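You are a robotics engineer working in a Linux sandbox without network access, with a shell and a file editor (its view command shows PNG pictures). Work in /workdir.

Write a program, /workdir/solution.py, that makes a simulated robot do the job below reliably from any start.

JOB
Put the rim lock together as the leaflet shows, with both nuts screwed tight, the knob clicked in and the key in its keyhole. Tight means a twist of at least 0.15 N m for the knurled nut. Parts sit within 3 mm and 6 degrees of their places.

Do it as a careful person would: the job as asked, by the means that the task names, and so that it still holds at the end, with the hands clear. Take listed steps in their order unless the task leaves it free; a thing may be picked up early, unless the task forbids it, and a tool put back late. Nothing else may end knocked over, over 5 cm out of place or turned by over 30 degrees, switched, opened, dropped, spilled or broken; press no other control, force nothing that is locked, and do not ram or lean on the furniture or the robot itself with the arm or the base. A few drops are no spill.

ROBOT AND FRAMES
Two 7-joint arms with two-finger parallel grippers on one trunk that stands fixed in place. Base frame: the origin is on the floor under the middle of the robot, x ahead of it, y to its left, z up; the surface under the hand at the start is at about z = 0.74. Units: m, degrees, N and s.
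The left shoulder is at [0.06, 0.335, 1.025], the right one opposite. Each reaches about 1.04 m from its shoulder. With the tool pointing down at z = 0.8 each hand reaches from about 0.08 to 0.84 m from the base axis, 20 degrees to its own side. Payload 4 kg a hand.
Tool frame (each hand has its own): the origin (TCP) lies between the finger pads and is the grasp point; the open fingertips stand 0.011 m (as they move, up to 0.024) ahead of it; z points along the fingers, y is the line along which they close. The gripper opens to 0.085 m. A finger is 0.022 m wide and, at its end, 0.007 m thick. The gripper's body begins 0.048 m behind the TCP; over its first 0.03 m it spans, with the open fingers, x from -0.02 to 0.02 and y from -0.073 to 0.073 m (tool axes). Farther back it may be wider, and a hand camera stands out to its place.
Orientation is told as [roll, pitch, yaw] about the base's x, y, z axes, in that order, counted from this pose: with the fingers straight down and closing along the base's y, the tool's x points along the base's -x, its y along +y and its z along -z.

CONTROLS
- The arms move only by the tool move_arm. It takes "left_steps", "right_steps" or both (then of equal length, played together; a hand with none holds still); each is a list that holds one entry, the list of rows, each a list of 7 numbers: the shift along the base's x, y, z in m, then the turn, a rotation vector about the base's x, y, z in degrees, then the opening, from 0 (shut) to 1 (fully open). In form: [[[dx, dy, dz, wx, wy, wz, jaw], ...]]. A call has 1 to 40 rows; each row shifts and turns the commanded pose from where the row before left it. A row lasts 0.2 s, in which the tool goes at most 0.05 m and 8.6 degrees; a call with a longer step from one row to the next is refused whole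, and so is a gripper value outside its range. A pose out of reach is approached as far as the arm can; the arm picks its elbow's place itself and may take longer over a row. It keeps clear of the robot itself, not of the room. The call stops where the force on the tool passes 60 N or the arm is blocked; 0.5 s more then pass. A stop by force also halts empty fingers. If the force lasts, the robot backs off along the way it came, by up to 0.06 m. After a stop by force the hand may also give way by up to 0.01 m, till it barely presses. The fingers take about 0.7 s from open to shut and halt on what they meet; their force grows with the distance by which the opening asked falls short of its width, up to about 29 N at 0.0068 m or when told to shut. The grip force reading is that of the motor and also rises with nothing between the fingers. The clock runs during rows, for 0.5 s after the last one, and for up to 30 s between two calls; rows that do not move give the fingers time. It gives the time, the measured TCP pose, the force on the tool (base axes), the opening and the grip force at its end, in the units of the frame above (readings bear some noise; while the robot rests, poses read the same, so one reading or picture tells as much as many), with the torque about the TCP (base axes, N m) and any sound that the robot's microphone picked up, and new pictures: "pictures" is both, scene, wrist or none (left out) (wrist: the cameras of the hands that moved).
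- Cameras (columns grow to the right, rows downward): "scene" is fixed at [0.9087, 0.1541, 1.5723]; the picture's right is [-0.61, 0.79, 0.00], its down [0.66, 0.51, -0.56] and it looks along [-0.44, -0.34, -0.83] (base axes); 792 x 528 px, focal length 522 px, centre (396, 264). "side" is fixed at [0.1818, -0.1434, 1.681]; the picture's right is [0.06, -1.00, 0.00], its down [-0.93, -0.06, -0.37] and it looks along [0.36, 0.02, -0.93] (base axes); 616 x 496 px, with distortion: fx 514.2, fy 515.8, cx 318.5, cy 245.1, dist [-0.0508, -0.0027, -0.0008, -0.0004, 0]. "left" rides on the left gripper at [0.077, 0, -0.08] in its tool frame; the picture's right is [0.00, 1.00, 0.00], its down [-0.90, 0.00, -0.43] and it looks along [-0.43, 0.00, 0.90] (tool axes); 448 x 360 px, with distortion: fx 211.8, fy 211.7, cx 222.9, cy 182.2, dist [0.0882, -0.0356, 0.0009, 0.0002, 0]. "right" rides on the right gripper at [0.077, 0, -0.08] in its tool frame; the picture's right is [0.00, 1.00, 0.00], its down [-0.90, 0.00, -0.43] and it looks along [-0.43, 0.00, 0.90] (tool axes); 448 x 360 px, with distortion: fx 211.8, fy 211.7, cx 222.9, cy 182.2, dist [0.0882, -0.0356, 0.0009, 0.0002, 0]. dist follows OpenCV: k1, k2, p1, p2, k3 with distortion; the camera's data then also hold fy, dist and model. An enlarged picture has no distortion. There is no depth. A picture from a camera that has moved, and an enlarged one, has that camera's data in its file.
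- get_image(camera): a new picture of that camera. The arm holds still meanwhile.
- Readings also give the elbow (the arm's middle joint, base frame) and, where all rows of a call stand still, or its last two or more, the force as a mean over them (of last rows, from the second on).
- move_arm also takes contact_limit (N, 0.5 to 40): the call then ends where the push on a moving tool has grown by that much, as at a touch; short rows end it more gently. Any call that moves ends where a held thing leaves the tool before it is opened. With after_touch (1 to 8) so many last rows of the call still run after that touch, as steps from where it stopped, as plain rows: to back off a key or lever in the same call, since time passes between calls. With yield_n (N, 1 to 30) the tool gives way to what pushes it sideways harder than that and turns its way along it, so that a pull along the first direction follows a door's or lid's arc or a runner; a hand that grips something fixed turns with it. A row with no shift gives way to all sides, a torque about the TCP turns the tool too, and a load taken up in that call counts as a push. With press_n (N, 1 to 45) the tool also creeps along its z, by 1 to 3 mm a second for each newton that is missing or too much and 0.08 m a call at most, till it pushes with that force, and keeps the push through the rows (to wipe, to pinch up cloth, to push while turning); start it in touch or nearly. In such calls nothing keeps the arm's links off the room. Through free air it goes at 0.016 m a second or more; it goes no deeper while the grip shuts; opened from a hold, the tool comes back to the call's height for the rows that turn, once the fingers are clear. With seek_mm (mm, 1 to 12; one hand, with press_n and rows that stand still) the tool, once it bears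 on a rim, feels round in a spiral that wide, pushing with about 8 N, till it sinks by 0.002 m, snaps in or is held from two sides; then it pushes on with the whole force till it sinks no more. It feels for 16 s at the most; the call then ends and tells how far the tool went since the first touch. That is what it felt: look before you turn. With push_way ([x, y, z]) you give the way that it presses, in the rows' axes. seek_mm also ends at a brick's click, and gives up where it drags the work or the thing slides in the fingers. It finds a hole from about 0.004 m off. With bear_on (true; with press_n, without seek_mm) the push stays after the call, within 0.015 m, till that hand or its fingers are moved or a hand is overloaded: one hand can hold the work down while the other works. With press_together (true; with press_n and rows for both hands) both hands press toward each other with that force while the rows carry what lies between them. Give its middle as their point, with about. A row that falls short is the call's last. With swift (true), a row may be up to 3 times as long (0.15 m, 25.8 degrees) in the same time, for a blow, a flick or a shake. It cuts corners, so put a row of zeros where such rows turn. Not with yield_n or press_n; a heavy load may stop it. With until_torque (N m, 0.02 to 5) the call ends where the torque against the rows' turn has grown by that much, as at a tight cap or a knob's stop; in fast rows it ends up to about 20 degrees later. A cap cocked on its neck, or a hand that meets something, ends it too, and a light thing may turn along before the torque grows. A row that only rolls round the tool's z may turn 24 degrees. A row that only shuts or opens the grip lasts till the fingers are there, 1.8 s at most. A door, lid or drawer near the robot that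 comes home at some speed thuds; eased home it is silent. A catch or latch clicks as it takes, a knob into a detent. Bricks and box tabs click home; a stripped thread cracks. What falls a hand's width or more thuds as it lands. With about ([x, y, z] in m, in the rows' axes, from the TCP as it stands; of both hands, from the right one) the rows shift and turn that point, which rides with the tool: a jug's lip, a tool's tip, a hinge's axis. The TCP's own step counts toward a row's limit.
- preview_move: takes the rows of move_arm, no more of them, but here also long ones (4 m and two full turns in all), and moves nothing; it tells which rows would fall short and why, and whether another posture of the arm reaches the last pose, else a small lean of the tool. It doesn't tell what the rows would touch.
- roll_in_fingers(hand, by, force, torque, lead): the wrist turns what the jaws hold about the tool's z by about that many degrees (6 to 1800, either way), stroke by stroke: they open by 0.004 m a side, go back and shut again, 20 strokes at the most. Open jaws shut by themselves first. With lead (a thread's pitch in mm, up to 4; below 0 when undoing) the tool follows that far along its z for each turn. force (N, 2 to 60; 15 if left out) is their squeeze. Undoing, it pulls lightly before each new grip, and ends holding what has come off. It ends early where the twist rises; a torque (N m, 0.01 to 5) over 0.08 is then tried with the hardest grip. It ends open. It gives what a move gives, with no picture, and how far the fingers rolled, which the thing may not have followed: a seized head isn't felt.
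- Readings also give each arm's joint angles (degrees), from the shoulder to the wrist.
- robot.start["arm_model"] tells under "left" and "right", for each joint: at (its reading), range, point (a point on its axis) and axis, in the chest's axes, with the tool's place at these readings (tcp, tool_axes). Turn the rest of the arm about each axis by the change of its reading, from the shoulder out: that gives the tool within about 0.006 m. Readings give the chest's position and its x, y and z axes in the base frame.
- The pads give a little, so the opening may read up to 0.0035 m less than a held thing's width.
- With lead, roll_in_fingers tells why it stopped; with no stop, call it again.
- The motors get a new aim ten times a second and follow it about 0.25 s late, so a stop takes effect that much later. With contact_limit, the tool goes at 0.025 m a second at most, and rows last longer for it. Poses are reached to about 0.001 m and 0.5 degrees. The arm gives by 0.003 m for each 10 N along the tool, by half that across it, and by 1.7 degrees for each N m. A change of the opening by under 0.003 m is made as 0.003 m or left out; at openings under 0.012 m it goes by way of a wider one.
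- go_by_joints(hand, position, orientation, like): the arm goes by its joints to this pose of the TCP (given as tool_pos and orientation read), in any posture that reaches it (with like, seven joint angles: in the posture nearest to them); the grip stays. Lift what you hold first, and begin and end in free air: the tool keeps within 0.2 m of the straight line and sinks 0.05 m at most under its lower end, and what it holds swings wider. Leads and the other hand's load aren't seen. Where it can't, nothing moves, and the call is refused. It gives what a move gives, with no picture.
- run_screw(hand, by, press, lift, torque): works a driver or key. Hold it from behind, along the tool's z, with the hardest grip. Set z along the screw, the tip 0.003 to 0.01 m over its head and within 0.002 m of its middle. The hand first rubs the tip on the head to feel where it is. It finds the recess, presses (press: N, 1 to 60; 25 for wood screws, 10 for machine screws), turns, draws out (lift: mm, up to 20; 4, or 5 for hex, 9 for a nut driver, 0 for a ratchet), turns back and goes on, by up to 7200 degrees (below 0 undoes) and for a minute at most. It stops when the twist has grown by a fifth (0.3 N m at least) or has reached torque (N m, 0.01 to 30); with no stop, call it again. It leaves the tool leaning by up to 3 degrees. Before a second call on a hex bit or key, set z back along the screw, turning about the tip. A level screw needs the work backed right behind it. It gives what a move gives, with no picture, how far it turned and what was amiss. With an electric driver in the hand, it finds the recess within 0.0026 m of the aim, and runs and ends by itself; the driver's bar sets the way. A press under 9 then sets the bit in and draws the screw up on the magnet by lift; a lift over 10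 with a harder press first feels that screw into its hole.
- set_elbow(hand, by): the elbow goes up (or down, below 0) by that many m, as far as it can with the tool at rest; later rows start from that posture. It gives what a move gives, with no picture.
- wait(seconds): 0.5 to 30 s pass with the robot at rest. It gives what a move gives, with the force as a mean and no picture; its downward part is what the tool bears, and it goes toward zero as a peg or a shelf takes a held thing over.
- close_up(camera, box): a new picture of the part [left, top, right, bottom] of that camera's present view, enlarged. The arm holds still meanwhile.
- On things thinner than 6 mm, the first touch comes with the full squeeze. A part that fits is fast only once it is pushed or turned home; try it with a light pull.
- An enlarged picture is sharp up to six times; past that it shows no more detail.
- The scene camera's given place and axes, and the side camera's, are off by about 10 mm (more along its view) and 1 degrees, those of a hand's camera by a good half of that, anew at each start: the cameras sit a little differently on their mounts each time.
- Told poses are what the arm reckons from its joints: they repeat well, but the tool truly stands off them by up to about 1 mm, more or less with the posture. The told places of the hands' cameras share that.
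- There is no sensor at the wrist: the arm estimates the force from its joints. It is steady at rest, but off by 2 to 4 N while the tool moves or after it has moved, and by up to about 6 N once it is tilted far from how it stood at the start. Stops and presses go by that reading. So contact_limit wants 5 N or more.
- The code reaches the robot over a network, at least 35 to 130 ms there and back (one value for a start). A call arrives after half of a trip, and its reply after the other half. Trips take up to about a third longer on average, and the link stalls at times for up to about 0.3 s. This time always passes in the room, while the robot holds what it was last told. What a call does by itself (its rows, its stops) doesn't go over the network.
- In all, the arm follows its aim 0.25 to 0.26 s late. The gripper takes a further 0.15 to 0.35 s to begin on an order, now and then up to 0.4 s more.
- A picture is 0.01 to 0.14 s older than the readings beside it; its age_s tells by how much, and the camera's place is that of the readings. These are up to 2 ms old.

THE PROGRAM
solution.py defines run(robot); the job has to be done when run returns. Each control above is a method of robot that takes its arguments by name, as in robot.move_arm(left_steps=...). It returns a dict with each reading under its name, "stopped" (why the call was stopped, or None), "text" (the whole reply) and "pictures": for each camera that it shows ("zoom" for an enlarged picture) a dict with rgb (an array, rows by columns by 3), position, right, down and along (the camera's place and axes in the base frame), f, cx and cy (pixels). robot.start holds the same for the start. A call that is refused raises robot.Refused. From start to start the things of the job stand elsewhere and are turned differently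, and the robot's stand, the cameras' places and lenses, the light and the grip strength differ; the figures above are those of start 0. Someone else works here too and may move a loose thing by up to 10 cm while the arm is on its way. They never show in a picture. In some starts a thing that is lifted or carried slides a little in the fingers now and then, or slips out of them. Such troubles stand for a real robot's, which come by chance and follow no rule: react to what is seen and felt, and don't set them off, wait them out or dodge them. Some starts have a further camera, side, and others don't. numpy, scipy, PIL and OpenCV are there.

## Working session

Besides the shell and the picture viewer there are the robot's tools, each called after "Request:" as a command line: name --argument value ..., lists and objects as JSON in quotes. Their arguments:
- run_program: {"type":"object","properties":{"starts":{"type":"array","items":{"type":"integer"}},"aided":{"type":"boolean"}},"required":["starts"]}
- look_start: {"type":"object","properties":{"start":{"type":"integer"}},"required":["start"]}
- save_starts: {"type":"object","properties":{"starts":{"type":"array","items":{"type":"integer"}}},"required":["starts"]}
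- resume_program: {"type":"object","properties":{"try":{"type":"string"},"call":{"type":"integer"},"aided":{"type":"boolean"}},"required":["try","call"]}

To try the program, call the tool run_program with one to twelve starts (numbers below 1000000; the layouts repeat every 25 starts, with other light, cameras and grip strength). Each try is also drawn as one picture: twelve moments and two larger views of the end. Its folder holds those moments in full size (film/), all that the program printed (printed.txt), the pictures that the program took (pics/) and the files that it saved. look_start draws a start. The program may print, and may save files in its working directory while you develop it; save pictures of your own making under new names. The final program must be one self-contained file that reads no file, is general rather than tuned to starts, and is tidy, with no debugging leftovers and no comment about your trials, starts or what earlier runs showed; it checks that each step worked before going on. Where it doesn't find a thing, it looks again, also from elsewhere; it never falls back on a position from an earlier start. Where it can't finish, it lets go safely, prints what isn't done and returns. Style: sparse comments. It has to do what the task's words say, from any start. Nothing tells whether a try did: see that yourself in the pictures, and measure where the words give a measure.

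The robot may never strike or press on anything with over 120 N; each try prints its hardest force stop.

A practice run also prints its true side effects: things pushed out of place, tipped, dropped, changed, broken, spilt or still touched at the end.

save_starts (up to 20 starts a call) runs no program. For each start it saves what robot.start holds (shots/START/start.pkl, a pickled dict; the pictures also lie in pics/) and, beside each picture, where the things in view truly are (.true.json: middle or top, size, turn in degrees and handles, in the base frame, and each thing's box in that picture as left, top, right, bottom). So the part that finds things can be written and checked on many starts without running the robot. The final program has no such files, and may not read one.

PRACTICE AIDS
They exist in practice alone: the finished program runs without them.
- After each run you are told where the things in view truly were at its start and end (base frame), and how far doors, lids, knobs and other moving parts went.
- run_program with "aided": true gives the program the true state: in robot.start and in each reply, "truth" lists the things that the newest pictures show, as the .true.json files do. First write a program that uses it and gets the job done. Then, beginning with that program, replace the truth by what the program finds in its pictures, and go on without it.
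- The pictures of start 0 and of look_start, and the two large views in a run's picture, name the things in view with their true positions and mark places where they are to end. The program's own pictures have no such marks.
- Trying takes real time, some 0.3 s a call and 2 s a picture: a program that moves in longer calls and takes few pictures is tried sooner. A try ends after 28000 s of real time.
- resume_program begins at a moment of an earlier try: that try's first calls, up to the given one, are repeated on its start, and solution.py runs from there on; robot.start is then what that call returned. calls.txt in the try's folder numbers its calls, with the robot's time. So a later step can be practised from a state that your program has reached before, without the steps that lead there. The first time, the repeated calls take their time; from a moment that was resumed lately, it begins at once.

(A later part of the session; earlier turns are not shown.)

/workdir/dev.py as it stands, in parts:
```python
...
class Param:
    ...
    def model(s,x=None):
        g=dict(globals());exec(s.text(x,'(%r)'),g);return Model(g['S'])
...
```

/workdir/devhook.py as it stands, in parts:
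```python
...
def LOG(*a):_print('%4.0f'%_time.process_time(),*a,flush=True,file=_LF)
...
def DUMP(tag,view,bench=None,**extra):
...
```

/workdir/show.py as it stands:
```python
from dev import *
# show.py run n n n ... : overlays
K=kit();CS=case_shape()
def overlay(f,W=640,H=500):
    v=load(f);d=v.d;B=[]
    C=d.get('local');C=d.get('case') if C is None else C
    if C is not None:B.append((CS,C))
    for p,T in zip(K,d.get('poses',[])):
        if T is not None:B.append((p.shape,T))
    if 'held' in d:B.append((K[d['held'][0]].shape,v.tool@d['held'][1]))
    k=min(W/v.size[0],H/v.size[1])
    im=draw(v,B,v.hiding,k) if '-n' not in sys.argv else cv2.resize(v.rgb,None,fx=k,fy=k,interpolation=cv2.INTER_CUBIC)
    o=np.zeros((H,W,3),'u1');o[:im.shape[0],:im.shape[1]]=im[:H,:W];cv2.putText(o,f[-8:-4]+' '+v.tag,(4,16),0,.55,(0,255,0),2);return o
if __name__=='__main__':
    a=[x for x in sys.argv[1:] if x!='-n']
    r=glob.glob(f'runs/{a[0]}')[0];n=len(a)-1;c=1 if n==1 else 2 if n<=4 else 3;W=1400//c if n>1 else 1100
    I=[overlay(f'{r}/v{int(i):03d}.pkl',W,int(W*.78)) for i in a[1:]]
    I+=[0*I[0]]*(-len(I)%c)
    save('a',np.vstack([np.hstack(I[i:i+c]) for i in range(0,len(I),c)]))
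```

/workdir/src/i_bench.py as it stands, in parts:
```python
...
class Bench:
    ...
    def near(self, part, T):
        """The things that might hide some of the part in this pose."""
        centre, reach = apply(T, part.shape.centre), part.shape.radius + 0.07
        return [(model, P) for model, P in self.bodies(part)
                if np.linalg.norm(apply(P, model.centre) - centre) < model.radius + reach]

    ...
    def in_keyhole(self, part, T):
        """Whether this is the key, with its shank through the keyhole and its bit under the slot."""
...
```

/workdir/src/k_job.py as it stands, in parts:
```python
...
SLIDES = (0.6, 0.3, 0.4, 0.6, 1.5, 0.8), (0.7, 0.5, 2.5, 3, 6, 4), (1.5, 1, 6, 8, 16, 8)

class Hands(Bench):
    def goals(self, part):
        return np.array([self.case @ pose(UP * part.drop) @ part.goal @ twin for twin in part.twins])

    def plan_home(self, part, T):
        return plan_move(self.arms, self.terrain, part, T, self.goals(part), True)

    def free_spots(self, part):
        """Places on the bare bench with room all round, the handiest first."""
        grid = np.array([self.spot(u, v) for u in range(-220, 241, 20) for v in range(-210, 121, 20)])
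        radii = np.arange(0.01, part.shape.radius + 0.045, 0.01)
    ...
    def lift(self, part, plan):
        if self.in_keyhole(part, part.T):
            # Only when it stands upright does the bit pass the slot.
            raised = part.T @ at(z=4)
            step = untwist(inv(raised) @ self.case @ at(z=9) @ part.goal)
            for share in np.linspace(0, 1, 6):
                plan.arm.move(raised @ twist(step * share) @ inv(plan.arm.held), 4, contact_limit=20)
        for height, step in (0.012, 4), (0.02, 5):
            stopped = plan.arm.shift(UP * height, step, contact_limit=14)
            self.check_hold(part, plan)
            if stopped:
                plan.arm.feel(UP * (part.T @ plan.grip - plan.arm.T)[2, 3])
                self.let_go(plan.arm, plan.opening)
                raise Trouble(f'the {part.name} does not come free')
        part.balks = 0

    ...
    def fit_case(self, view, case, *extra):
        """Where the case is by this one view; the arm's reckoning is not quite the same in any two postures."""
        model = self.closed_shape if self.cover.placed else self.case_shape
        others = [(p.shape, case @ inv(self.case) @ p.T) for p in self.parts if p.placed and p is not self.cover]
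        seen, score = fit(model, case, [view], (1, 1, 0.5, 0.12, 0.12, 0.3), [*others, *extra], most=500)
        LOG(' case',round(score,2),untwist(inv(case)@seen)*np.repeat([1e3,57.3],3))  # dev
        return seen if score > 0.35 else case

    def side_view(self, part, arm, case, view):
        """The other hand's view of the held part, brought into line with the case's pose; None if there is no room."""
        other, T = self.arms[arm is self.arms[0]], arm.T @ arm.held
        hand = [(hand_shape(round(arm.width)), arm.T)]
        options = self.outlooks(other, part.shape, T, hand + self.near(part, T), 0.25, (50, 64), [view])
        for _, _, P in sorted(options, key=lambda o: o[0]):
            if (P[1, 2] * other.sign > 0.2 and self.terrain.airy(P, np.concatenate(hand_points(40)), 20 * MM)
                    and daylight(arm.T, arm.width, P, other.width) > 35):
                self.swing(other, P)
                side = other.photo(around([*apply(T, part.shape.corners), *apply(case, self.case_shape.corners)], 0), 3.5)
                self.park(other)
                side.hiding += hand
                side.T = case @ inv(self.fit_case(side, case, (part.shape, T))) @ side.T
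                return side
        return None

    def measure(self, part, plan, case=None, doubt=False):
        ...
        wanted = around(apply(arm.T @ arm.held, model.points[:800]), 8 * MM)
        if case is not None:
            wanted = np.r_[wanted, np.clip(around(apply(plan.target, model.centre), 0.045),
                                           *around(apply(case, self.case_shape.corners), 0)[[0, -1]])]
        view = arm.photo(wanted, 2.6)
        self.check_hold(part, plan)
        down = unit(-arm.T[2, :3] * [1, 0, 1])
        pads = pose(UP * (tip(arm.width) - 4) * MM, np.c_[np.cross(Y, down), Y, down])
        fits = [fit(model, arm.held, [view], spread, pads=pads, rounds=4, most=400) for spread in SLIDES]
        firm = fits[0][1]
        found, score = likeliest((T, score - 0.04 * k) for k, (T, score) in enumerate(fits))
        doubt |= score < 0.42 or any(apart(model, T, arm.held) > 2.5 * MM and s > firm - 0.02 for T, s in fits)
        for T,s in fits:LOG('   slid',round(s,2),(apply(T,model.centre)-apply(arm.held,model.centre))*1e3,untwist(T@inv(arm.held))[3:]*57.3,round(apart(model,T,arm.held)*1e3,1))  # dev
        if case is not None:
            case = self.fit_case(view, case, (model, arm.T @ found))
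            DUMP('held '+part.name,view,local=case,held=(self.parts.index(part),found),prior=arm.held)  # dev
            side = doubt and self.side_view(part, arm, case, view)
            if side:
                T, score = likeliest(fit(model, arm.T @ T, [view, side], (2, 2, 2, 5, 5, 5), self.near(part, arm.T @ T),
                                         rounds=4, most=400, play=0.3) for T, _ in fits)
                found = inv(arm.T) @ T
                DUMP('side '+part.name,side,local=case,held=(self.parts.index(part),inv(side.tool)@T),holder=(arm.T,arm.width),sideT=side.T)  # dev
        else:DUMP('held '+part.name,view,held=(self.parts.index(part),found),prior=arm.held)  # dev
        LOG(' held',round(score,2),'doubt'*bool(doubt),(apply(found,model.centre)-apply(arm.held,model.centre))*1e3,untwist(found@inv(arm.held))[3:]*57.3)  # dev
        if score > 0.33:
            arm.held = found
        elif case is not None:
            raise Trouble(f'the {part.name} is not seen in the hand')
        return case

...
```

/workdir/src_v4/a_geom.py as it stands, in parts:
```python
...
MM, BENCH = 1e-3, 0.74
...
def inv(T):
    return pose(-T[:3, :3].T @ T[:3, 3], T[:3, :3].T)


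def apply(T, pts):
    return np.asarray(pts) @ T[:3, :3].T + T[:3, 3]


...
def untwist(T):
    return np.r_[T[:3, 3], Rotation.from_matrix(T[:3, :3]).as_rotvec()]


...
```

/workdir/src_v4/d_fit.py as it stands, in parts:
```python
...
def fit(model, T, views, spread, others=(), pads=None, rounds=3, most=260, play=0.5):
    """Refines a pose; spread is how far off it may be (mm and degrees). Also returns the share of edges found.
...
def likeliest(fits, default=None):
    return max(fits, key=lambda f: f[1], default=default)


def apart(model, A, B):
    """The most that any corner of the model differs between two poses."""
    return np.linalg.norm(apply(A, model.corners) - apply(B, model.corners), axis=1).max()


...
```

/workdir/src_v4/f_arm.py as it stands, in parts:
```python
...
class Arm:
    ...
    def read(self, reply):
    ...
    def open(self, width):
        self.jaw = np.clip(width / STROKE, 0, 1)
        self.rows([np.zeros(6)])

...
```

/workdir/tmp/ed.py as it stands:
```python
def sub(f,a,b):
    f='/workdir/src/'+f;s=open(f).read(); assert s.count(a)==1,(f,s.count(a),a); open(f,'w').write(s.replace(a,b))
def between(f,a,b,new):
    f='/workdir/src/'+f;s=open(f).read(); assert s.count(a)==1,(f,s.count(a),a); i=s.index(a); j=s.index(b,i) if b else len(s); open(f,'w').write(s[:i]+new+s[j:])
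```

Request:
resume_program --try "021_start9" --call 622 --aided true

```text
start 9: the program crashed; ended at 1855 s after 448 calls; force stops 0; side effects: none; picture: runs/024_start9/film.png
truly, at the start (base frame, m): latch bolt middle [0.516, -0.273, 0.747], turned 47.0 degrees; latch spring middle [0.559, 0.173, 0.745], turned 129.0 degrees; follower middle [0.627, 0.162, 0.75], turned -116.0 degrees; dead bolt middle [0.48, -0.136, 0.747], turned -112.0 degrees; brass lever middle [0.62, 0.1, 0.759], turned -90.0 degrees; blued lever middle [0.658, 0.1, 0.759], turned -90.0 degrees; lock cover middle [0.504, 0.066, 0.747], turned -165.0 degrees; door key middle [0.683, -0.284, 0.784], turned -90.0 degrees; knurled nut middle [0.724, -0.165, 0.749], turned -150.0 degrees; knurled nut middle [0.773, -0.228, 0.746], turned -109.0 degrees; door knob middle [0.575, -0.094, 0.755], turned 64.0 degrees; oak peg middle [0.52, 0.233, 0.767], turned -90.0 degrees; oak peg middle [0.52, 0.271, 0.767], turned -90.0 degrees; oak peg middle [0.52, 0.309, 0.767], turned -90.0 degrees; door board middle [0.612, 0.27, 0.781], turned -90.0 degrees; door board middle [0.652, 0.27, 0.781], turned -90.0 degrees
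truly, at the end (base frame, m): latch bolt middle [0.682, -0.114, 0.762], turned -90.0 degrees; lock cover middle [0.658, -0.09, 0.783], turned -90.0 degrees; door key middle [0.657, -0.118, 0.784], turned -83.0 degrees; knurled nut middle [0.659, -0.148, 0.784], turned 140.0 degrees; knurled nut middle [0.623, -0.032, 0.784], turned -124.0 degrees; door knob middle [0.659, -0.066, 0.796], turned 179.0 degrees; lock leaflet middle [0.954, -0.08, 0.873], turned -84.0 degrees; door stile middle [0.477, 0.59, 0.76], turned -90.0 degrees; door stile middle [0.537, 0.59, 0.76], turned -90.0 degrees; oak peg middle [0.52, 0.233, 0.767], turned -90.0 degrees; door board middle [0.652, 0.27, 0.781], turned -90.0 degrees; door board middle [0.692, 0.27, 0.781], turned -90.0 degrees; door board middle [0.612, 0.27, 0.781], turned -90.0 degrees; door board middle [0.732, 0.27, 0.781], turned -90.0 degrees; oak peg middle [0.52, 0.271, 0.767], turned -90.0 degrees; oak peg middle [0.52, 0.309, 0.767], turned -90.0 degrees
installed True [16.2   0.06 48.12] tilt 0 yaw -89.0 [0.752, 0.823] F [-0.4  1.   0.3]
tilted [0. 1. 0.] 0 [16.2   0.06 47.12] tilt 1 yaw -88.0 [0.752, 0.823] F [-1.2  0.4  2.6]
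   released [16.2   0.06 48.12] tilt 0 yaw -88.0 [0.752, 0.823] F [-2.6  0.3 -1.3]
tilted [0. 1. 0.] 1 [17.2  -0.94 48.12] tilt 2 yaw -89.0 [0.752, 0.823] F [-0.7 -0.3  1.2]
   released [29.2  -0.94 44.12] tilt 39 yaw -92.0 [0.748, 0.819] F [-0.7 -0.4 -1.9]
installed False [27.2  -1.94 41.12] tilt 46 yaw -39.0 [0.752, 0.81] F [-2.5  0.2 -1.1]
the door key slipped out of the fingers
installed False [28.2  -2.94 44.12] tilt 47 yaw -70.0 [0.751, 0.817] F [-0.9  0.9 -1.5]
installed True [16.2   0.06 48.12] tilt 0 yaw -90.0 [0.752, 0.823] F [-1.8 -0.2 -1.4]
tilted [0. 1. 0.] 2 [18.2   0.06 48.12] tilt 2 yaw -90.0 [0.752, 0.823] F [-1.9  0.9  2.4]
   released [28.2   0.06 44.12] tilt 39 yaw -90.0 [0.748, 0.819] F [-2.5  0.4 -0.6]
the door key does not come free
installed False [16.2  -0.94 48.12] tilt 0 yaw -90.0 [0.752, 0.823] F [-0.8 -1.  -2.2]
installed True [16.2  -0.94 48.12] tilt 0 yaw -90.0 [0.752, 0.823] F [ 0.7 -0.9 -3. ]
tilted [0. 1. 0.] -1 [16.2  -0.94 47.12] tilt 1 yaw -89.0 [0.752, 0.823] F [-1.3 -0.1  2.4]
   released [28.2   1.06 44.12] tilt 39 yaw -87.0 [0.748, 0.819] F [-1.6 -0.4 -1.5]
installed False [27.2  -1.94 41.12] tilt 46 yaw -37.0 [0.752, 0.81] F [-1.6 -0.1 -1.9]
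the door key slipped out of the fingers
installed False [28.2  -2.94 43.12] tilt 45 yaw -71.0 [0.75, 0.817] F [-2.  0. -1.]
installed False [28.2  -0.94 44.12] tilt 39 yaw -90.0 [0.748, 0.819] F [-1.3 -2.5 -3.5]
the door key does not come free
installed False [28.2   0.06 44.12] tilt 39 yaw -83.0 [0.748, 0.819] F [-0.5 -1.4 -2.8]
Traceback (most recent call last):
  File "solution.py", line 2168, in run
    if tr('   released',arm)>5:job.confirm(key,arm);stand()
                                                    ~~~~~^^
  File "solution.py", line 2161, in stand
    raise Trouble('no')
<run_path>.Trouble: no
```

```bash
cd /workdir; grep -vE "slid|  case |^ *[0-9]+ +[0-9]+ [0-9] \[" runs/024_start9/log.txt | cut -c1-150 | sed -n '18,110p'
```

```text
   3  misfit door key [-1.34 -0.28  1.09] 1.6
   3  seated 0.67
   3  hover 0.68 [0.52 0.55 0.1 ] 2.2
   3       [v008 hover door key] ERR [-0.54  0.75 -0.34] tilt 0/0 yaw -88/-89
   3  closed 4.3 4.3 [ 0.95 -0.57  0.16 -0.22  0.02 -0.07]
   4  hover 0.69 [ 0.81 -0.11  0.09] 1.4
   4       [v009 hover door key] ERR [-0.24  0.09 -0.35] tilt 1/0 yaw -89/-88
   4  closed 4.3 4.3 [-0.36  0.85  0.52 -0.3  -0.17  0.07]
   4       [v010 seated door key] ERR [-0.61  0.71 -0.15] tilt 40/39 yaw -90/-92
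   4  misfit door key [11.68 -0.55 -3.7 ] 38.9
   4  seated 0.61
   5       [v011 seated door key] ERR [-0.53  0.07  0.03] tilt 39/39 yaw -92/-92
   5       [v012 seated door key] ERR [-0.53  0.07  0.03] tilt 39/39 yaw -92/-92
   5  misfit door key [12.32 -0.47 -3.51] 38.1
   5  seated 0.73
  11  inspect door key 0.67 [28.69 -0.66 44.49] moved [0.82 0.44 0.34] up [-0.65  0.    0.76] fall -24.0
  11       [v013 inspect door key] ERR [0.29 0.51 0.37] tilt 40/39 yaw -91/-92
  11       [v014 inspect door key] ERR [0.29 0.51 0.37] tilt 40/39 yaw -91/-92
  11  misfit door key [11.88  0.34 -3.18] 38.9
  12 DRAG door key right 0 [ 14.14 -14.14   0.  ] [28.69 -0.66 44.49]
  12    stopped: stopped in row 9 (right hand): the force on the tool changed by as much as was asked; the commanded  F [-1.   0.9 -0.2]
  12    press None [-1.9  0.3 -1.4] [-14.08 -14.2   -3.5 ] ['clock: 1284.0']
  17  inspect door key 0.23 [30.11 -2.31 43.91] moved [ 8.25  8.48 -0.58] up [-0.6  -0.02  0.8 ] fall -25.1
  17       [v015 inspect door key] ERR [-0.36 -2.91  2.79] tilt 37/46 yaw -88/-39
  17       [v016 inspect door key] ERR [-0.36 -2.91  2.79] tilt 37/46 yaw -88/-39
  39        ransack 87 [0.59 0.15 0.59 0.14 0.12 0.25 0.16 0.18 0.08 0.18 0.12 0.19 0.18 0.24 0.23 0.13 0.11 0.21 0.12 0.21 0.32 0.17 0.19 0.2 ]
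  39  inspect door key 0.6 [26.86 -2.36 41.59] moved [-0.05  3.25 -2.32] up [-0.21  0.69  0.69] fall -23.2
  39       [v017 inspect door key] ERR [-0.42  0.34  0.47] tilt 46/46 yaw -39/-39
  39       [v018 inspect door key] ERR [-0.42  0.34  0.47] tilt 46/46 yaw -39/-39
  39  misfit door key [10.06 -1.36 -6.08] 63.7
  41 ASIDE door key right 8.7 open 25.3 34.3 tilts 12 45 skew 0 tip [ 0.  -1.3 58.6] to [ 100.   -150.     11.13] [-0.  1.  0.]
  41  hover 0.6 [ 0.16 -0.09  0.01] 0.2
  41       [v019 hover door key] ERR [-0.25  0.25  0.48] tilt 46/46 yaw -39/-39
  41  closed 25.1 25.3 [ 0.45  0.59  0.57 -0.04  0.1   0.24]
  42    stopped: stopped in row 5 (right hand): the held thing left the tool; the commanded pose is now the measured  F [-0.9  0.9 -1.5]
  46  inspect door key 0.33 [28.55 -4.86 43.87] moved [  3.81  -2.95 -26.11] up [-0.65 -0.01  0.76] fall -24.6
  46       [v020 inspect door key] ERR [-1.91 -0.34 -0.25] tilt 40/47 yaw -99/-70
  46       [v021 inspect door key] ERR [-1.91 -0.34 -0.25] tilt 40/47 yaw -99/-70
  54  inspect door key 0.67 [28.82 -3.46 44.29] moved [ 1.4  -0.28  0.43] up [-0.59  0.42  0.69] fall -21.9
  54       [v022 inspect door key] ERR [-0.51 -0.62  0.17] tilt 47/47 yaw -70/-70
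  54       [v023 inspect door key] ERR [-0.51 -0.62  0.17] tilt 47/47 yaw -70/-70
  54  misfit door key [12.01 -2.46 -3.37] 46.5
  57 PLAN door key right 11.4 open 4.3 13.3 tilts 40 8 skew 0 tip [-2.34  0.   52.43] to [16.81 -1.   47.67] [-0.02  0.    1.  ]
  57  hover 0.75 [-0.13  0.2   0.21] 0.5
  57       [v024 hover door key] ERR [-0.64 -0.42  0.39] tilt 47/47 yaw -70/-70
  57  closed 4.3 4.3 [-0.51 -0.2   0.39  0.04  0.01  0.25]
  57       [v025 held door key] ERR tool [ 0.01  0.33 -0.32] tilt 2/1 yaw -90/-90
  58       [v026 side door key] ERR tool [ 0.12  0.91 -0.39] tilt 2/1 yaw -90/-90
  58  held 0.73 doubt [ 0.35  0.2  -0.48] [ 0.   -0.48 -0.24]
  58       [v027 held door key] ERR tool [ 0.16 -0.53 -0.94] tilt 1/1 yaw -90/-90
  58  held 0.66  [-0.02 -0.01  0.01] [-0.1  -0.16  0.31]
  58    trim [ 0.37 -0.11  0.  ]
  58  down False short 0.00 miss [0.13 0.15] F [-1.3  2.2  3. ]
  58       [v028 seated door key] ERR [-1.4  -0.14 -0.57] tilt 0/0 yaw -89/-90
  58  misfit door key [-0.46 -0.35 -0.11] 1.7
  58  seated 0.73
  59  hover 0.75 [ 0.55 -0.76  0.14] 0.2
  59       [v029 hover door key] ERR [-0.5  -0.55 -0.31] tilt 0/0 yaw -90/-90
  59  closed 4.3 4.3 [-0.67  0.01  0.13 -0.13 -0.1   0.12]
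  59       [v030 seated door key] ERR [-1.17 -0.27 -0.02] tilt 40/39 yaw -90/-90
  59  misfit door key [11.67 -0.11 -3.56] 38.2
  59  seated 0.74
  60       [v031 seated door key] ERR [-0.87 -0.1  -0.17] tilt 39/39 yaw -90/-90
  60       [v032 seated door key] ERR [-0.87 -0.1  -0.17] tilt 39/39 yaw -90/-90
  60  misfit door key [11.49  0.18 -3.72] 37.7
  60  seated 0.65
  65  inspect door key 0.6 [28.02 -0.16 44.34] moved [0.66 0.28 0.39] up [-0.64 -0.02  0.77] fall -24.2
  65       [v033 inspect door key] ERR [-0.21  0.18  0.22] tilt 40/39 yaw -92/-90
  65       [v034 inspect door key] ERR [-0.21  0.18  0.22] tilt 40/39 yaw -92/-90
  65  misfit door key [11.21  0.84 -3.33] 38.6
  65 PLAN door key right 2.7 open 4.3 13.3 tilts 22 17 skew 0 tip [ 8.91  0.   61.8 ] to [16.81 -1.   47.67] [-0.02  0.    1.  ]
  65  hover 0.71 [-0.   -0.22 -0.03] 0.6
  65       [v035 hover door key] ERR [-0.21 -0.04  0.19] tilt 40/39 yaw -91/-90
  65  closed 4.3 4.3 [-0.55  0.18  0.87  0.09  0.09  0.09]
  65    stopped: stopped in row 4 (right hand): the force on the tool changed by as much as was asked; the commanded  F [-1.4 -1.4 -6.2]
  65    stopped: stopped in row 6 (right hand): the force on the tool changed by as much as was asked; the commanded  F [-1.8 -0.7 -0.8]
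  70  inspect door key 0.61 [15.81 -0.71 48.26] moved [-0.65 12.43  3.96] up [0. 0. 1.] fall -25.4
  70       [v036 inspect door key] ERR [0.24 0.39 0.15] tilt 0/0 yaw -89/-90
  70       [v037 inspect door key] ERR [0.24 0.39 0.15] tilt 0/0 yaw -89/-90
  72  inspect door key 0.6 [15.82 -0.71 48.23] moved [-0.   -0.01 -0.04] up [0. 0. 1.] fall -25.5
  72       [v038 inspect door key] ERR [0.23 0.38 0.11] tilt 0/0 yaw -90/-90
  72       [v039 inspect door key] ERR [0.23 0.38 0.11] tilt 0/0 yaw -90/-90
  72  misfit door key [-0.99  0.29  0.56] 1.5
  73       [v040 seated door key] ERR [-0.74 -0.02 -0.27] tilt 0/0 yaw -90/-90
  73       [v041 seated door key] ERR [-0.74 -0.02 -0.27] tilt 0/0 yaw -90/-90
  73  misfit door key [-0.59 -0.69  0.18] 1.5
  73  seated 0.67
  73  hover 0.68 [0.24 0.39 0.11] 0.6
  73       [v042 hover door key] ERR [ 0.19  0.59 -0.34] tilt 0/0 yaw -89/-90
  73  closed 4.3 4.3 [ 0.24  0.02  0.18 -0.05 -0.17 -0.11]
  73       [v043 seated door key] ERR [-1.08 -0.29 -0.24] tilt 40/39 yaw -87/-87
  73  misfit door key [11.68  0.98 -3.79] 38.3
  73  seated 0.67
```

```bash
cd /workdir; python3 - <<'E'
exec(open('tmp/ed.py').read())
between('k_job.py',"        if self.in_keyhole(part, part.T):\n            # Only","        for height, step in (0.012, 4)","")
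between('k_job.py',"        fits = [fit(model, arm.held, [view], spread, pads=pads","        LOG(' held'",'''        fits = [fit(model, arm.held, [view], spread, pads=pads, rounds=4, most=400) for spread in SLIDES]
        found, score = least_slid(fits)
        doubt |= score < 0.42 or any(apart(model, T, arm.held) > 2.5 * MM and s > fits[0][1] - 0.02 for T, s in fits)
        for T,s in fits:LOG('   slid',round(s,2),(apply(T,model.centre)-apply(arm.held,model.centre))*1e3,untwist(T@inv(arm.held))[3:]*57.3,round(apart(model,T,arm.held)*1e3,1))  # dev
        if case is not None:
            case = self.fit_case(view, case, (model, arm.T @ found))
            DUMP('held '+part.name,view,local=case,held=(self.parts.index(part),found),prior=arm.held)  # dev
            side = doubt and self.side_view(part, arm, case, view)
            if side:
                others = self.near(part, arm.T @ found)
                fits = [fit(model, T, [view, side], spread, others, pads, rounds=4, most=400)
                        for T, spread in zip([arm.held, fits[1][0], fits[2][0]], SLIDES)]
                found, score = least_slid(fits)
                for T,s in fits:LOG('   slid2',round(s,2),(apply(T,model.centre)-apply(arm.held,model.centre))*1e3,untwist(T@inv(arm.held))[3:]*57.3,round(apart(model,T,arm.held)*1e3,1))  # dev
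                side.tool=side.own;DUMP('side '+part.name,side,local=case,held=(self.parts.index(part),inv(side.tool)@arm.T@found),holder=(arm.T,arm.width),sideT=side.T)  # dev
        else:DUMP('held '+part.name,view,held=(self.parts.index(part),found),prior=arm.held)  # dev
''')
sub('k_job.py',"""                side.hiding += hand
""","""                side.own=side.tool  # dev
                side.tool, side.hiding = arm.T, side.hiding + hand
""")
sub('k_job.py',"""

class Hands(Bench):""","""

def least_slid(fits):
    return likeliest((T, score - 0.04 * k) for k, (T, score) in enumerate(fits))


class Hands(Bench):""")
E
grep -n "side " runs/021_start*/log.txt | grep -v "door key" | cut -c1-140; for s in 0 8; do awk '/SAVE latch bolt/{f=1} f' runs/021_start$s/log.txt | head -24 | cut -c1-150; done
```

```text
runs/021_start0/log.txt:84:  53       [v018 side latch bolt] ERR tool [-0.47  0.77 -0.71] tilt 10/10 yaw -90/-90
runs/021_start0/log.txt:95:  54       [v020 side latch bolt] ERR tool [ 0.77 -0.14 -0.66] tilt 11/11 yaw -90/-90
runs/021_start0/log.txt:119:  57       [v026 side latch bolt] ERR tool [-0.12  0.44  0.27] tilt 3/2 yaw -90/-90
runs/021_start0/log.txt:136:  58       [v029 side latch bolt] ERR tool [0.04 0.69 0.13] tilt 1/1 yaw -90/-90
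runs/021_start11/log.txt:282: 104       [v069 side lock cover] ERR tool [ 0.38 -0.03 -0.36] tilt 0/0 yaw -84/-84
runs/021_start3/log.txt:347:  81       [v077 side door knob] ERR tool [-0.54  0.29  0.83] tilt 1/0 yaw -84/-85
runs/021_start4/log.txt:330:  79       [v073 side door knob] ERR tool [ 0.24 -0.15 -0.13] tilt 0/0 yaw 98/96
runs/021_start8/log.txt:84:  56       [v018 side latch bolt] ERR tool [-0.2  0.8 -1. ] tilt 9/9 yaw -90/-90
runs/021_start8/log.txt:95:  57       [v020 side latch bolt] ERR tool [-0.18  0.23 -0.07] tilt 10/11 yaw -89/-89
runs/021_start8/log.txt:218:  69       [v049 side brass lever] ERR tool [-1.01 -0.49  0.39] tilt 6/5 yaw -90/-90
runs/021_start9/log.txt:349:  91       [v079 side door knob] ERR tool [ 0.16  0.74 -1.18] tilt 1/1 yaw 178/180
runs/021_start9/log.txt:357:  92       [v081 side door knob] ERR tool [ 0.77  0.75 -1.26] tilt 1/0 yaw -178/-179
  51 == SAVE latch bolt call 152 clock 146.6 230.3
  52  inspect latch bolt 0.7 [ 212.88 -159.09    7.3 ] moved [-0.09 -0.01 -0.22] up [-0.   -0.04  1.  ] fall -0.1
  52       [v013 inspect latch bolt] ERR [-0.08 -0.04  0.3 ] tilt 2/0 yaw 67/67
  52       [v014 inspect latch bolt] ERR [-0.08 -0.04  0.3 ] tilt 2/0 yaw 67/67
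  52  misfit latch bolt [ 188.33 -184.14  -14.2 ] 157.2
  52 PLAN latch bolt right 2.0 open 7.6 16.6 tilts 9 9 skew 0 tip [9.87 0.   3.22] to [24.55 25.05 21.5 ] [ 0. -0.  1.]
  52  hover 0.73 [-0.26  0.04  0.12] 0.4
  52       [v015 hover latch bolt] ERR [-0.34 -0.    0.43] tilt 2/0 yaw 67/67
  52  closed 8.0 7.6 [-0.08 -0.29  0.39  0.17 -0.16 -0.23]
  52    slid 0.68 [-0.19  0.02 -0.16] [-0.36  0.72 -0.11] 1.1
  52    slid 0.68 [-0.07  0.1  -0.39] [-1.71  0.83  0.09] 1.7
  52    slid 0.68 [ 0.02  0.11 -0.51] [-1.76  0.82  0.09] 1.8
  52  case 0.61 [-0.31  0.22  0.67 -0.05  0.   -0.05]
  52       [v016 held latch bolt] ERR tool [ 0.   -0.23 -0.14] tilt 1/2 yaw -90/-90
  52  held 0.68  [-0.19  0.02 -0.16] [-0.36  0.72 -0.11]
  52    stopped: stopped in row 6 (right hand): the force on the tool changed by as much as was asked; the commanded  F [1.2 0.5 1.6]
  53    slid 0.54 [0.34 0.14 0.48] [ 0.24 -2.29 -0.02] 3.1
  53    slid 0.75 [0.12 0.16 1.49] [-1.36 -9.96  0.12] 12.7
  53    slid 0.75 [0.12 0.16 1.52] [ -1.41 -10.01   0.13] 12.8
  53  case 0.63 [ 0.14 -0.08 -0.07 -0.07 -0.   -0.01]
  53       [v017 held latch bolt] ERR tool [-0.06 -0.46  0.55] tilt 10/10 yaw -90/-90
  53  case 0.56 [ 0.31 -0.69 -0.33 -0.02 -0.04 -0.1 ]
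  53       [v018 side latch bolt] ERR tool [-0.47  0.77 -0.71] tilt 10/10 yaw -90/-90
  53  held 0.67 doubt [0.8  0.26 0.8 ] [-2.26 -9.87  0.17]
  54 == SAVE latch bolt call 155 clock 140.9 231.0
  54  inspect latch bolt 0.75 [ 227.13 -139.33    7.21] moved [ 0.07  0.1  -0.52] up [-0.  0.  1.] fall -0.0
  54       [v013 inspect latch bolt] ERR [-0.32 -0.38  0.21] tilt 0/0 yaw -179/-179
  55       [v014 inspect latch bolt] ERR [-0.32 -0.38  0.21] tilt 0/0 yaw -179/-179
  55  misfit latch bolt [ 202.58 -164.38  -14.29] 88.7
  55 PLAN latch bolt right 1.9 open 7.6 16.6 tilts 9 9 skew 0 tip [9.87 0.   3.22] to [24.55 25.05 21.5 ] [ 0. -0.  1.]
  55  hover 0.75 [-0.12  0.2   0.23] 0.1
  55       [v015 hover latch bolt] ERR [-0.44 -0.18  0.43] tilt 0/0 yaw -179/-179
  55  closed 7.9 7.6 [ 0.09 -0.4  -0.1  -0.12 -0.01 -0.06]
  55    slid 0.76 [-0.04 -0.31 -0.04] [-0.73  0.48  0.02] 0.9
  55    slid 0.76 [-0.04 -0.31 -0.08] [-1.14  0.57  0.09] 1.1
  55    slid 0.75 [-0.01 -0.32 -0.13] [-1.17  0.58  0.1 ] 1.1
  55  case 0.63 [-0.06  0.06  0.32  0.06 -0.02 -0.02]
  55       [v016 held latch bolt] ERR tool [ 0.14 -0.44 -0.29] tilt 1/0 yaw -90/-90
  55  held 0.76  [-0.04 -0.31 -0.04] [-0.73  0.48  0.02]
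  55    stopped: stopped in row 6 (right hand): the force on the tool changed by as much as was asked; the commanded  F [-0.7  1.7  2. ]
  55    slid 0.53 [-0.41 -0.14  0.42] [-0.48 -2.74 -0.25] 3.6
  55    slid 0.81 [ 0.   -0.13  1.23] [-0.04 -8.16 -0.04] 10.2
  55    slid 0.73 [-0.04  0.26  1.25] [-6.53 -7.48  0.56] 10.8
  55  case 0.64 [ 0.05  0.05  0.17  0.01 -0.01  0.  ]
  55       [v017 held latch bolt] ERR tool [-0.23  0.23 -0.1 ] tilt 9/8 yaw -90/-90
  56  case 0.58 [ 0.1  -0.25 -0.3  -0.    0.02 -0.12]
  56       [v018 side latch bolt] ERR tool [-0.2  0.8 -1. ] tilt 9/9 yaw -90/-90
  56  held 0.73 doubt [0.16 0.1  1.16] [-4.38 -7.66  0.35]
```

```bash
cd /workdir; export OMP_NUM_THREADS=1 OPENBLAS_NUM_THREADS=1; ./py show.py 021_start8 16 17 18 20; awk '/SAVE latch bolt/{f=1} f' runs/021_start8/log.txt | sed -n '25,42p' | cut -c1-150; for s in 1 3 4 5 9 11; do awk '/PLAN latch bolt/{f=1} /SAVE follower/{f=0} f' runs/021_start$s/log.txt | grep -E "PLAN|stopped|down|trim|misfit" | cut -c1-130; done
```

```text
  56    trim [-2.15 -1.37 -0.  ]
  56    stopped: stopped in row 5 (right hand): the force on the tool changed by as much as was asked; the commanded  F [0.5 1.  1.7]
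  56  down True short 15.16 miss [1.05 0.54] F [0.5 1.  1.7]
  56    slid 0.58 [0.11 0.21 0.61] [ 0.17 -3.28 -0.55] 4.3
  56    slid 0.59 [-0.02  0.07  1.19] [ 2.4  -4.51 -0.37] 6.6
  56    slid 0.78 [-0.12  0.21  1.39] [ -0.98 -10.8    0.1 ] 13.5
  56  case 0.67 [-0.06 -0.03 -0.05  0.03 -0.02  0.06]
  56       [v019 held latch bolt] ERR tool [-0.18  0.26  0.27] tilt 11/11 yaw -89/-89
  57  case 0.53 [ 0.44 -0.37 -0.27 -0.04 -0.02 -0.12]
  57       [v020 side latch bolt] ERR tool [-0.18  0.23 -0.07] tilt 10/11 yaw -89/-89
  57  held 0.71 doubt [-0.05  0.    0.85] [ 0.3  -9.97  0.22]
  57    slid 0.79 [0.12 0.2  0.14] [ 0.38 -0.74  0.01] 1.1
  57    slid 0.8 [0.   0.11 0.26] [ 2.   -1.02  0.3 ] 1.8
  57    slid 0.81 [-0.03  0.07  0.33] [ 2.65 -1.1   0.42] 2.1
  57       [v021 held latch bolt] ERR tool [ 0.37  0.28 -0.5 ] tilt 1/3 yaw -178/-178
  57  held 0.79  [0.12 0.2  0.14] [ 0.38 -0.74  0.01]
  57    stopped: stopped in row 11 (right hand): the force on the tool changed by as much as was asked; the commanded F [-0.9  1.4  2.7]
  57 !! Trying again: the latch bolt has turned in the fingers.
  63 PLAN latch bolt right 2.1 open 7.6 16.6 tilts 9 9 skew 0 tip [6.13 0.   3.22] to [24.55 25.05 21.5 ] [ 0. -0.  1.]
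  63    trim [-0.07  0.1  -0.  ]
  63  down False short 1.10 miss [0.37 0.79] F [-2.4 -1.5  3. ]
  64  misfit latch bolt [-0.81 -0.33  0.45] 0.5
  67  misfit latch spring [-1.05 -0.67  1.02] 0.5
  52 PLAN latch bolt left 3.5 open 7.6 13.6 tilts 1 0 skew 0 tip [8.  0.  5.7] to [24.55 25.05 21.5 ] [ 0. -0.  1.]
  53    trim [-0.51  0.18 -0.  ]
  53  down False short 1.45 miss [0.13 0.07] F [1.1 1.7 4.1]
  53  misfit latch bolt [-0.48 -0.43  0.48] 0.6
  56  misfit latch spring [-1.14 -0.61  0.34] 0.6
  51 PLAN latch bolt right 1.5 open 7.6 16.6 tilts 9 9 skew 0 tip [9.87 0.   3.22] to [24.55 25.05 21.5 ] [0. 0. 1.]
  52    trim [-0.17 -0.22  0.  ]
  52  down False short 1.18 miss [0.47 0.32] F [ 0.9 -1.7  2.2]
  52  misfit latch bolt [-0.3   0.27  0.57] 0.8
  56  misfit latch spring [-0.58 -0.82  0.4 ] 0.9
  60 PLAN latch bolt left 1.7 open 7.6 16.6 tilts 0 0 skew 0 tip [8.  0.  1.5] to [24.55 25.05 21.5 ] [ 0. -0.  1.]
  60    swing stopped: stopped (left hand): the held thing left the tool; the commanded pose is now the measured one
  70  misfit latch bolt [ 161.67 -129.85  -15.65] 178.2
  77    stopped: stopped in row 12 (left hand): the force on the tool changed by as much as was asked; the commanded  F [ 0.5 -0.3
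  78  misfit latch bolt [ 215.35 -176.02  -14.11] 89.9
  78 PLAN latch bolt left 2.9 open 7.6 16.6 tilts 9 9 skew 0 tip [14.73  0.    5.22] to [24.55 25.05 21.5 ] [ 0. -0.  1.]
  78    stopped: stopped in row 6 (left hand): the force on the tool changed by as much as was asked; the commanded p F [ 0.3 -0.3
  79    trim [-0.23  0.35  0.  ]
  79  down False short 0.45 miss [-0.23 -0.5 ] F [-1.3  0.2  2.2]
  79  misfit latch bolt [-0.26 -0.15  0.57] 0.6
  82  misfit latch spring [-0.78  0.27  0.32] 0.3
  54 PLAN latch bolt right 1.7 open 7.6 16.6 tilts 9 9 skew 0 tip [9.87 0.   3.22] to [24.55 25.05 21.5 ] [-0.  0.  1.]
  54    trim [-0.21  0.19  0.  ]
  54  down False short 0.46 miss [-0.01 -0.15] F [-1.3 -1.5  2. ]
  54  misfit latch bolt [ 0.01 -0.01  0.69] 1.0
  57  misfit latch spring [-0.4  -0.42  0.64] 0.5
  58 PLAN latch bolt right 1.9 open 7.6 16.6 tilts 9 9 skew 0 tip [6.13 0.   3.22] to [24.55 25.05 21.5 ] [0. 0. 1.]
  61  misfit latch bolt [ 102.75 -149.17  -14.09] 31.2
  61 PLAN latch bolt right 1.7 open 7.6 16.6 tilts 9 9 skew 0 tip [9.87 0.   3.22] to [24.55 25.05 21.5 ] [0. 0. 1.]
  62    trim [-0.5  -0.07  0.  ]
  62  down False short 0.64 miss [0.03 0.17] F [-0.2 -0.1  4.9]
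  62  misfit latch bolt [-0.08 -0.62  0.92] 0.8
  65  misfit latch spring [-2.24  0.06  0.61] 0.4
  82  misfit latch spring [-0.49 -0.02 -0.02] 0.2
  85  misfit latch spring [-0.51  0.19  0.43] 0.2
```

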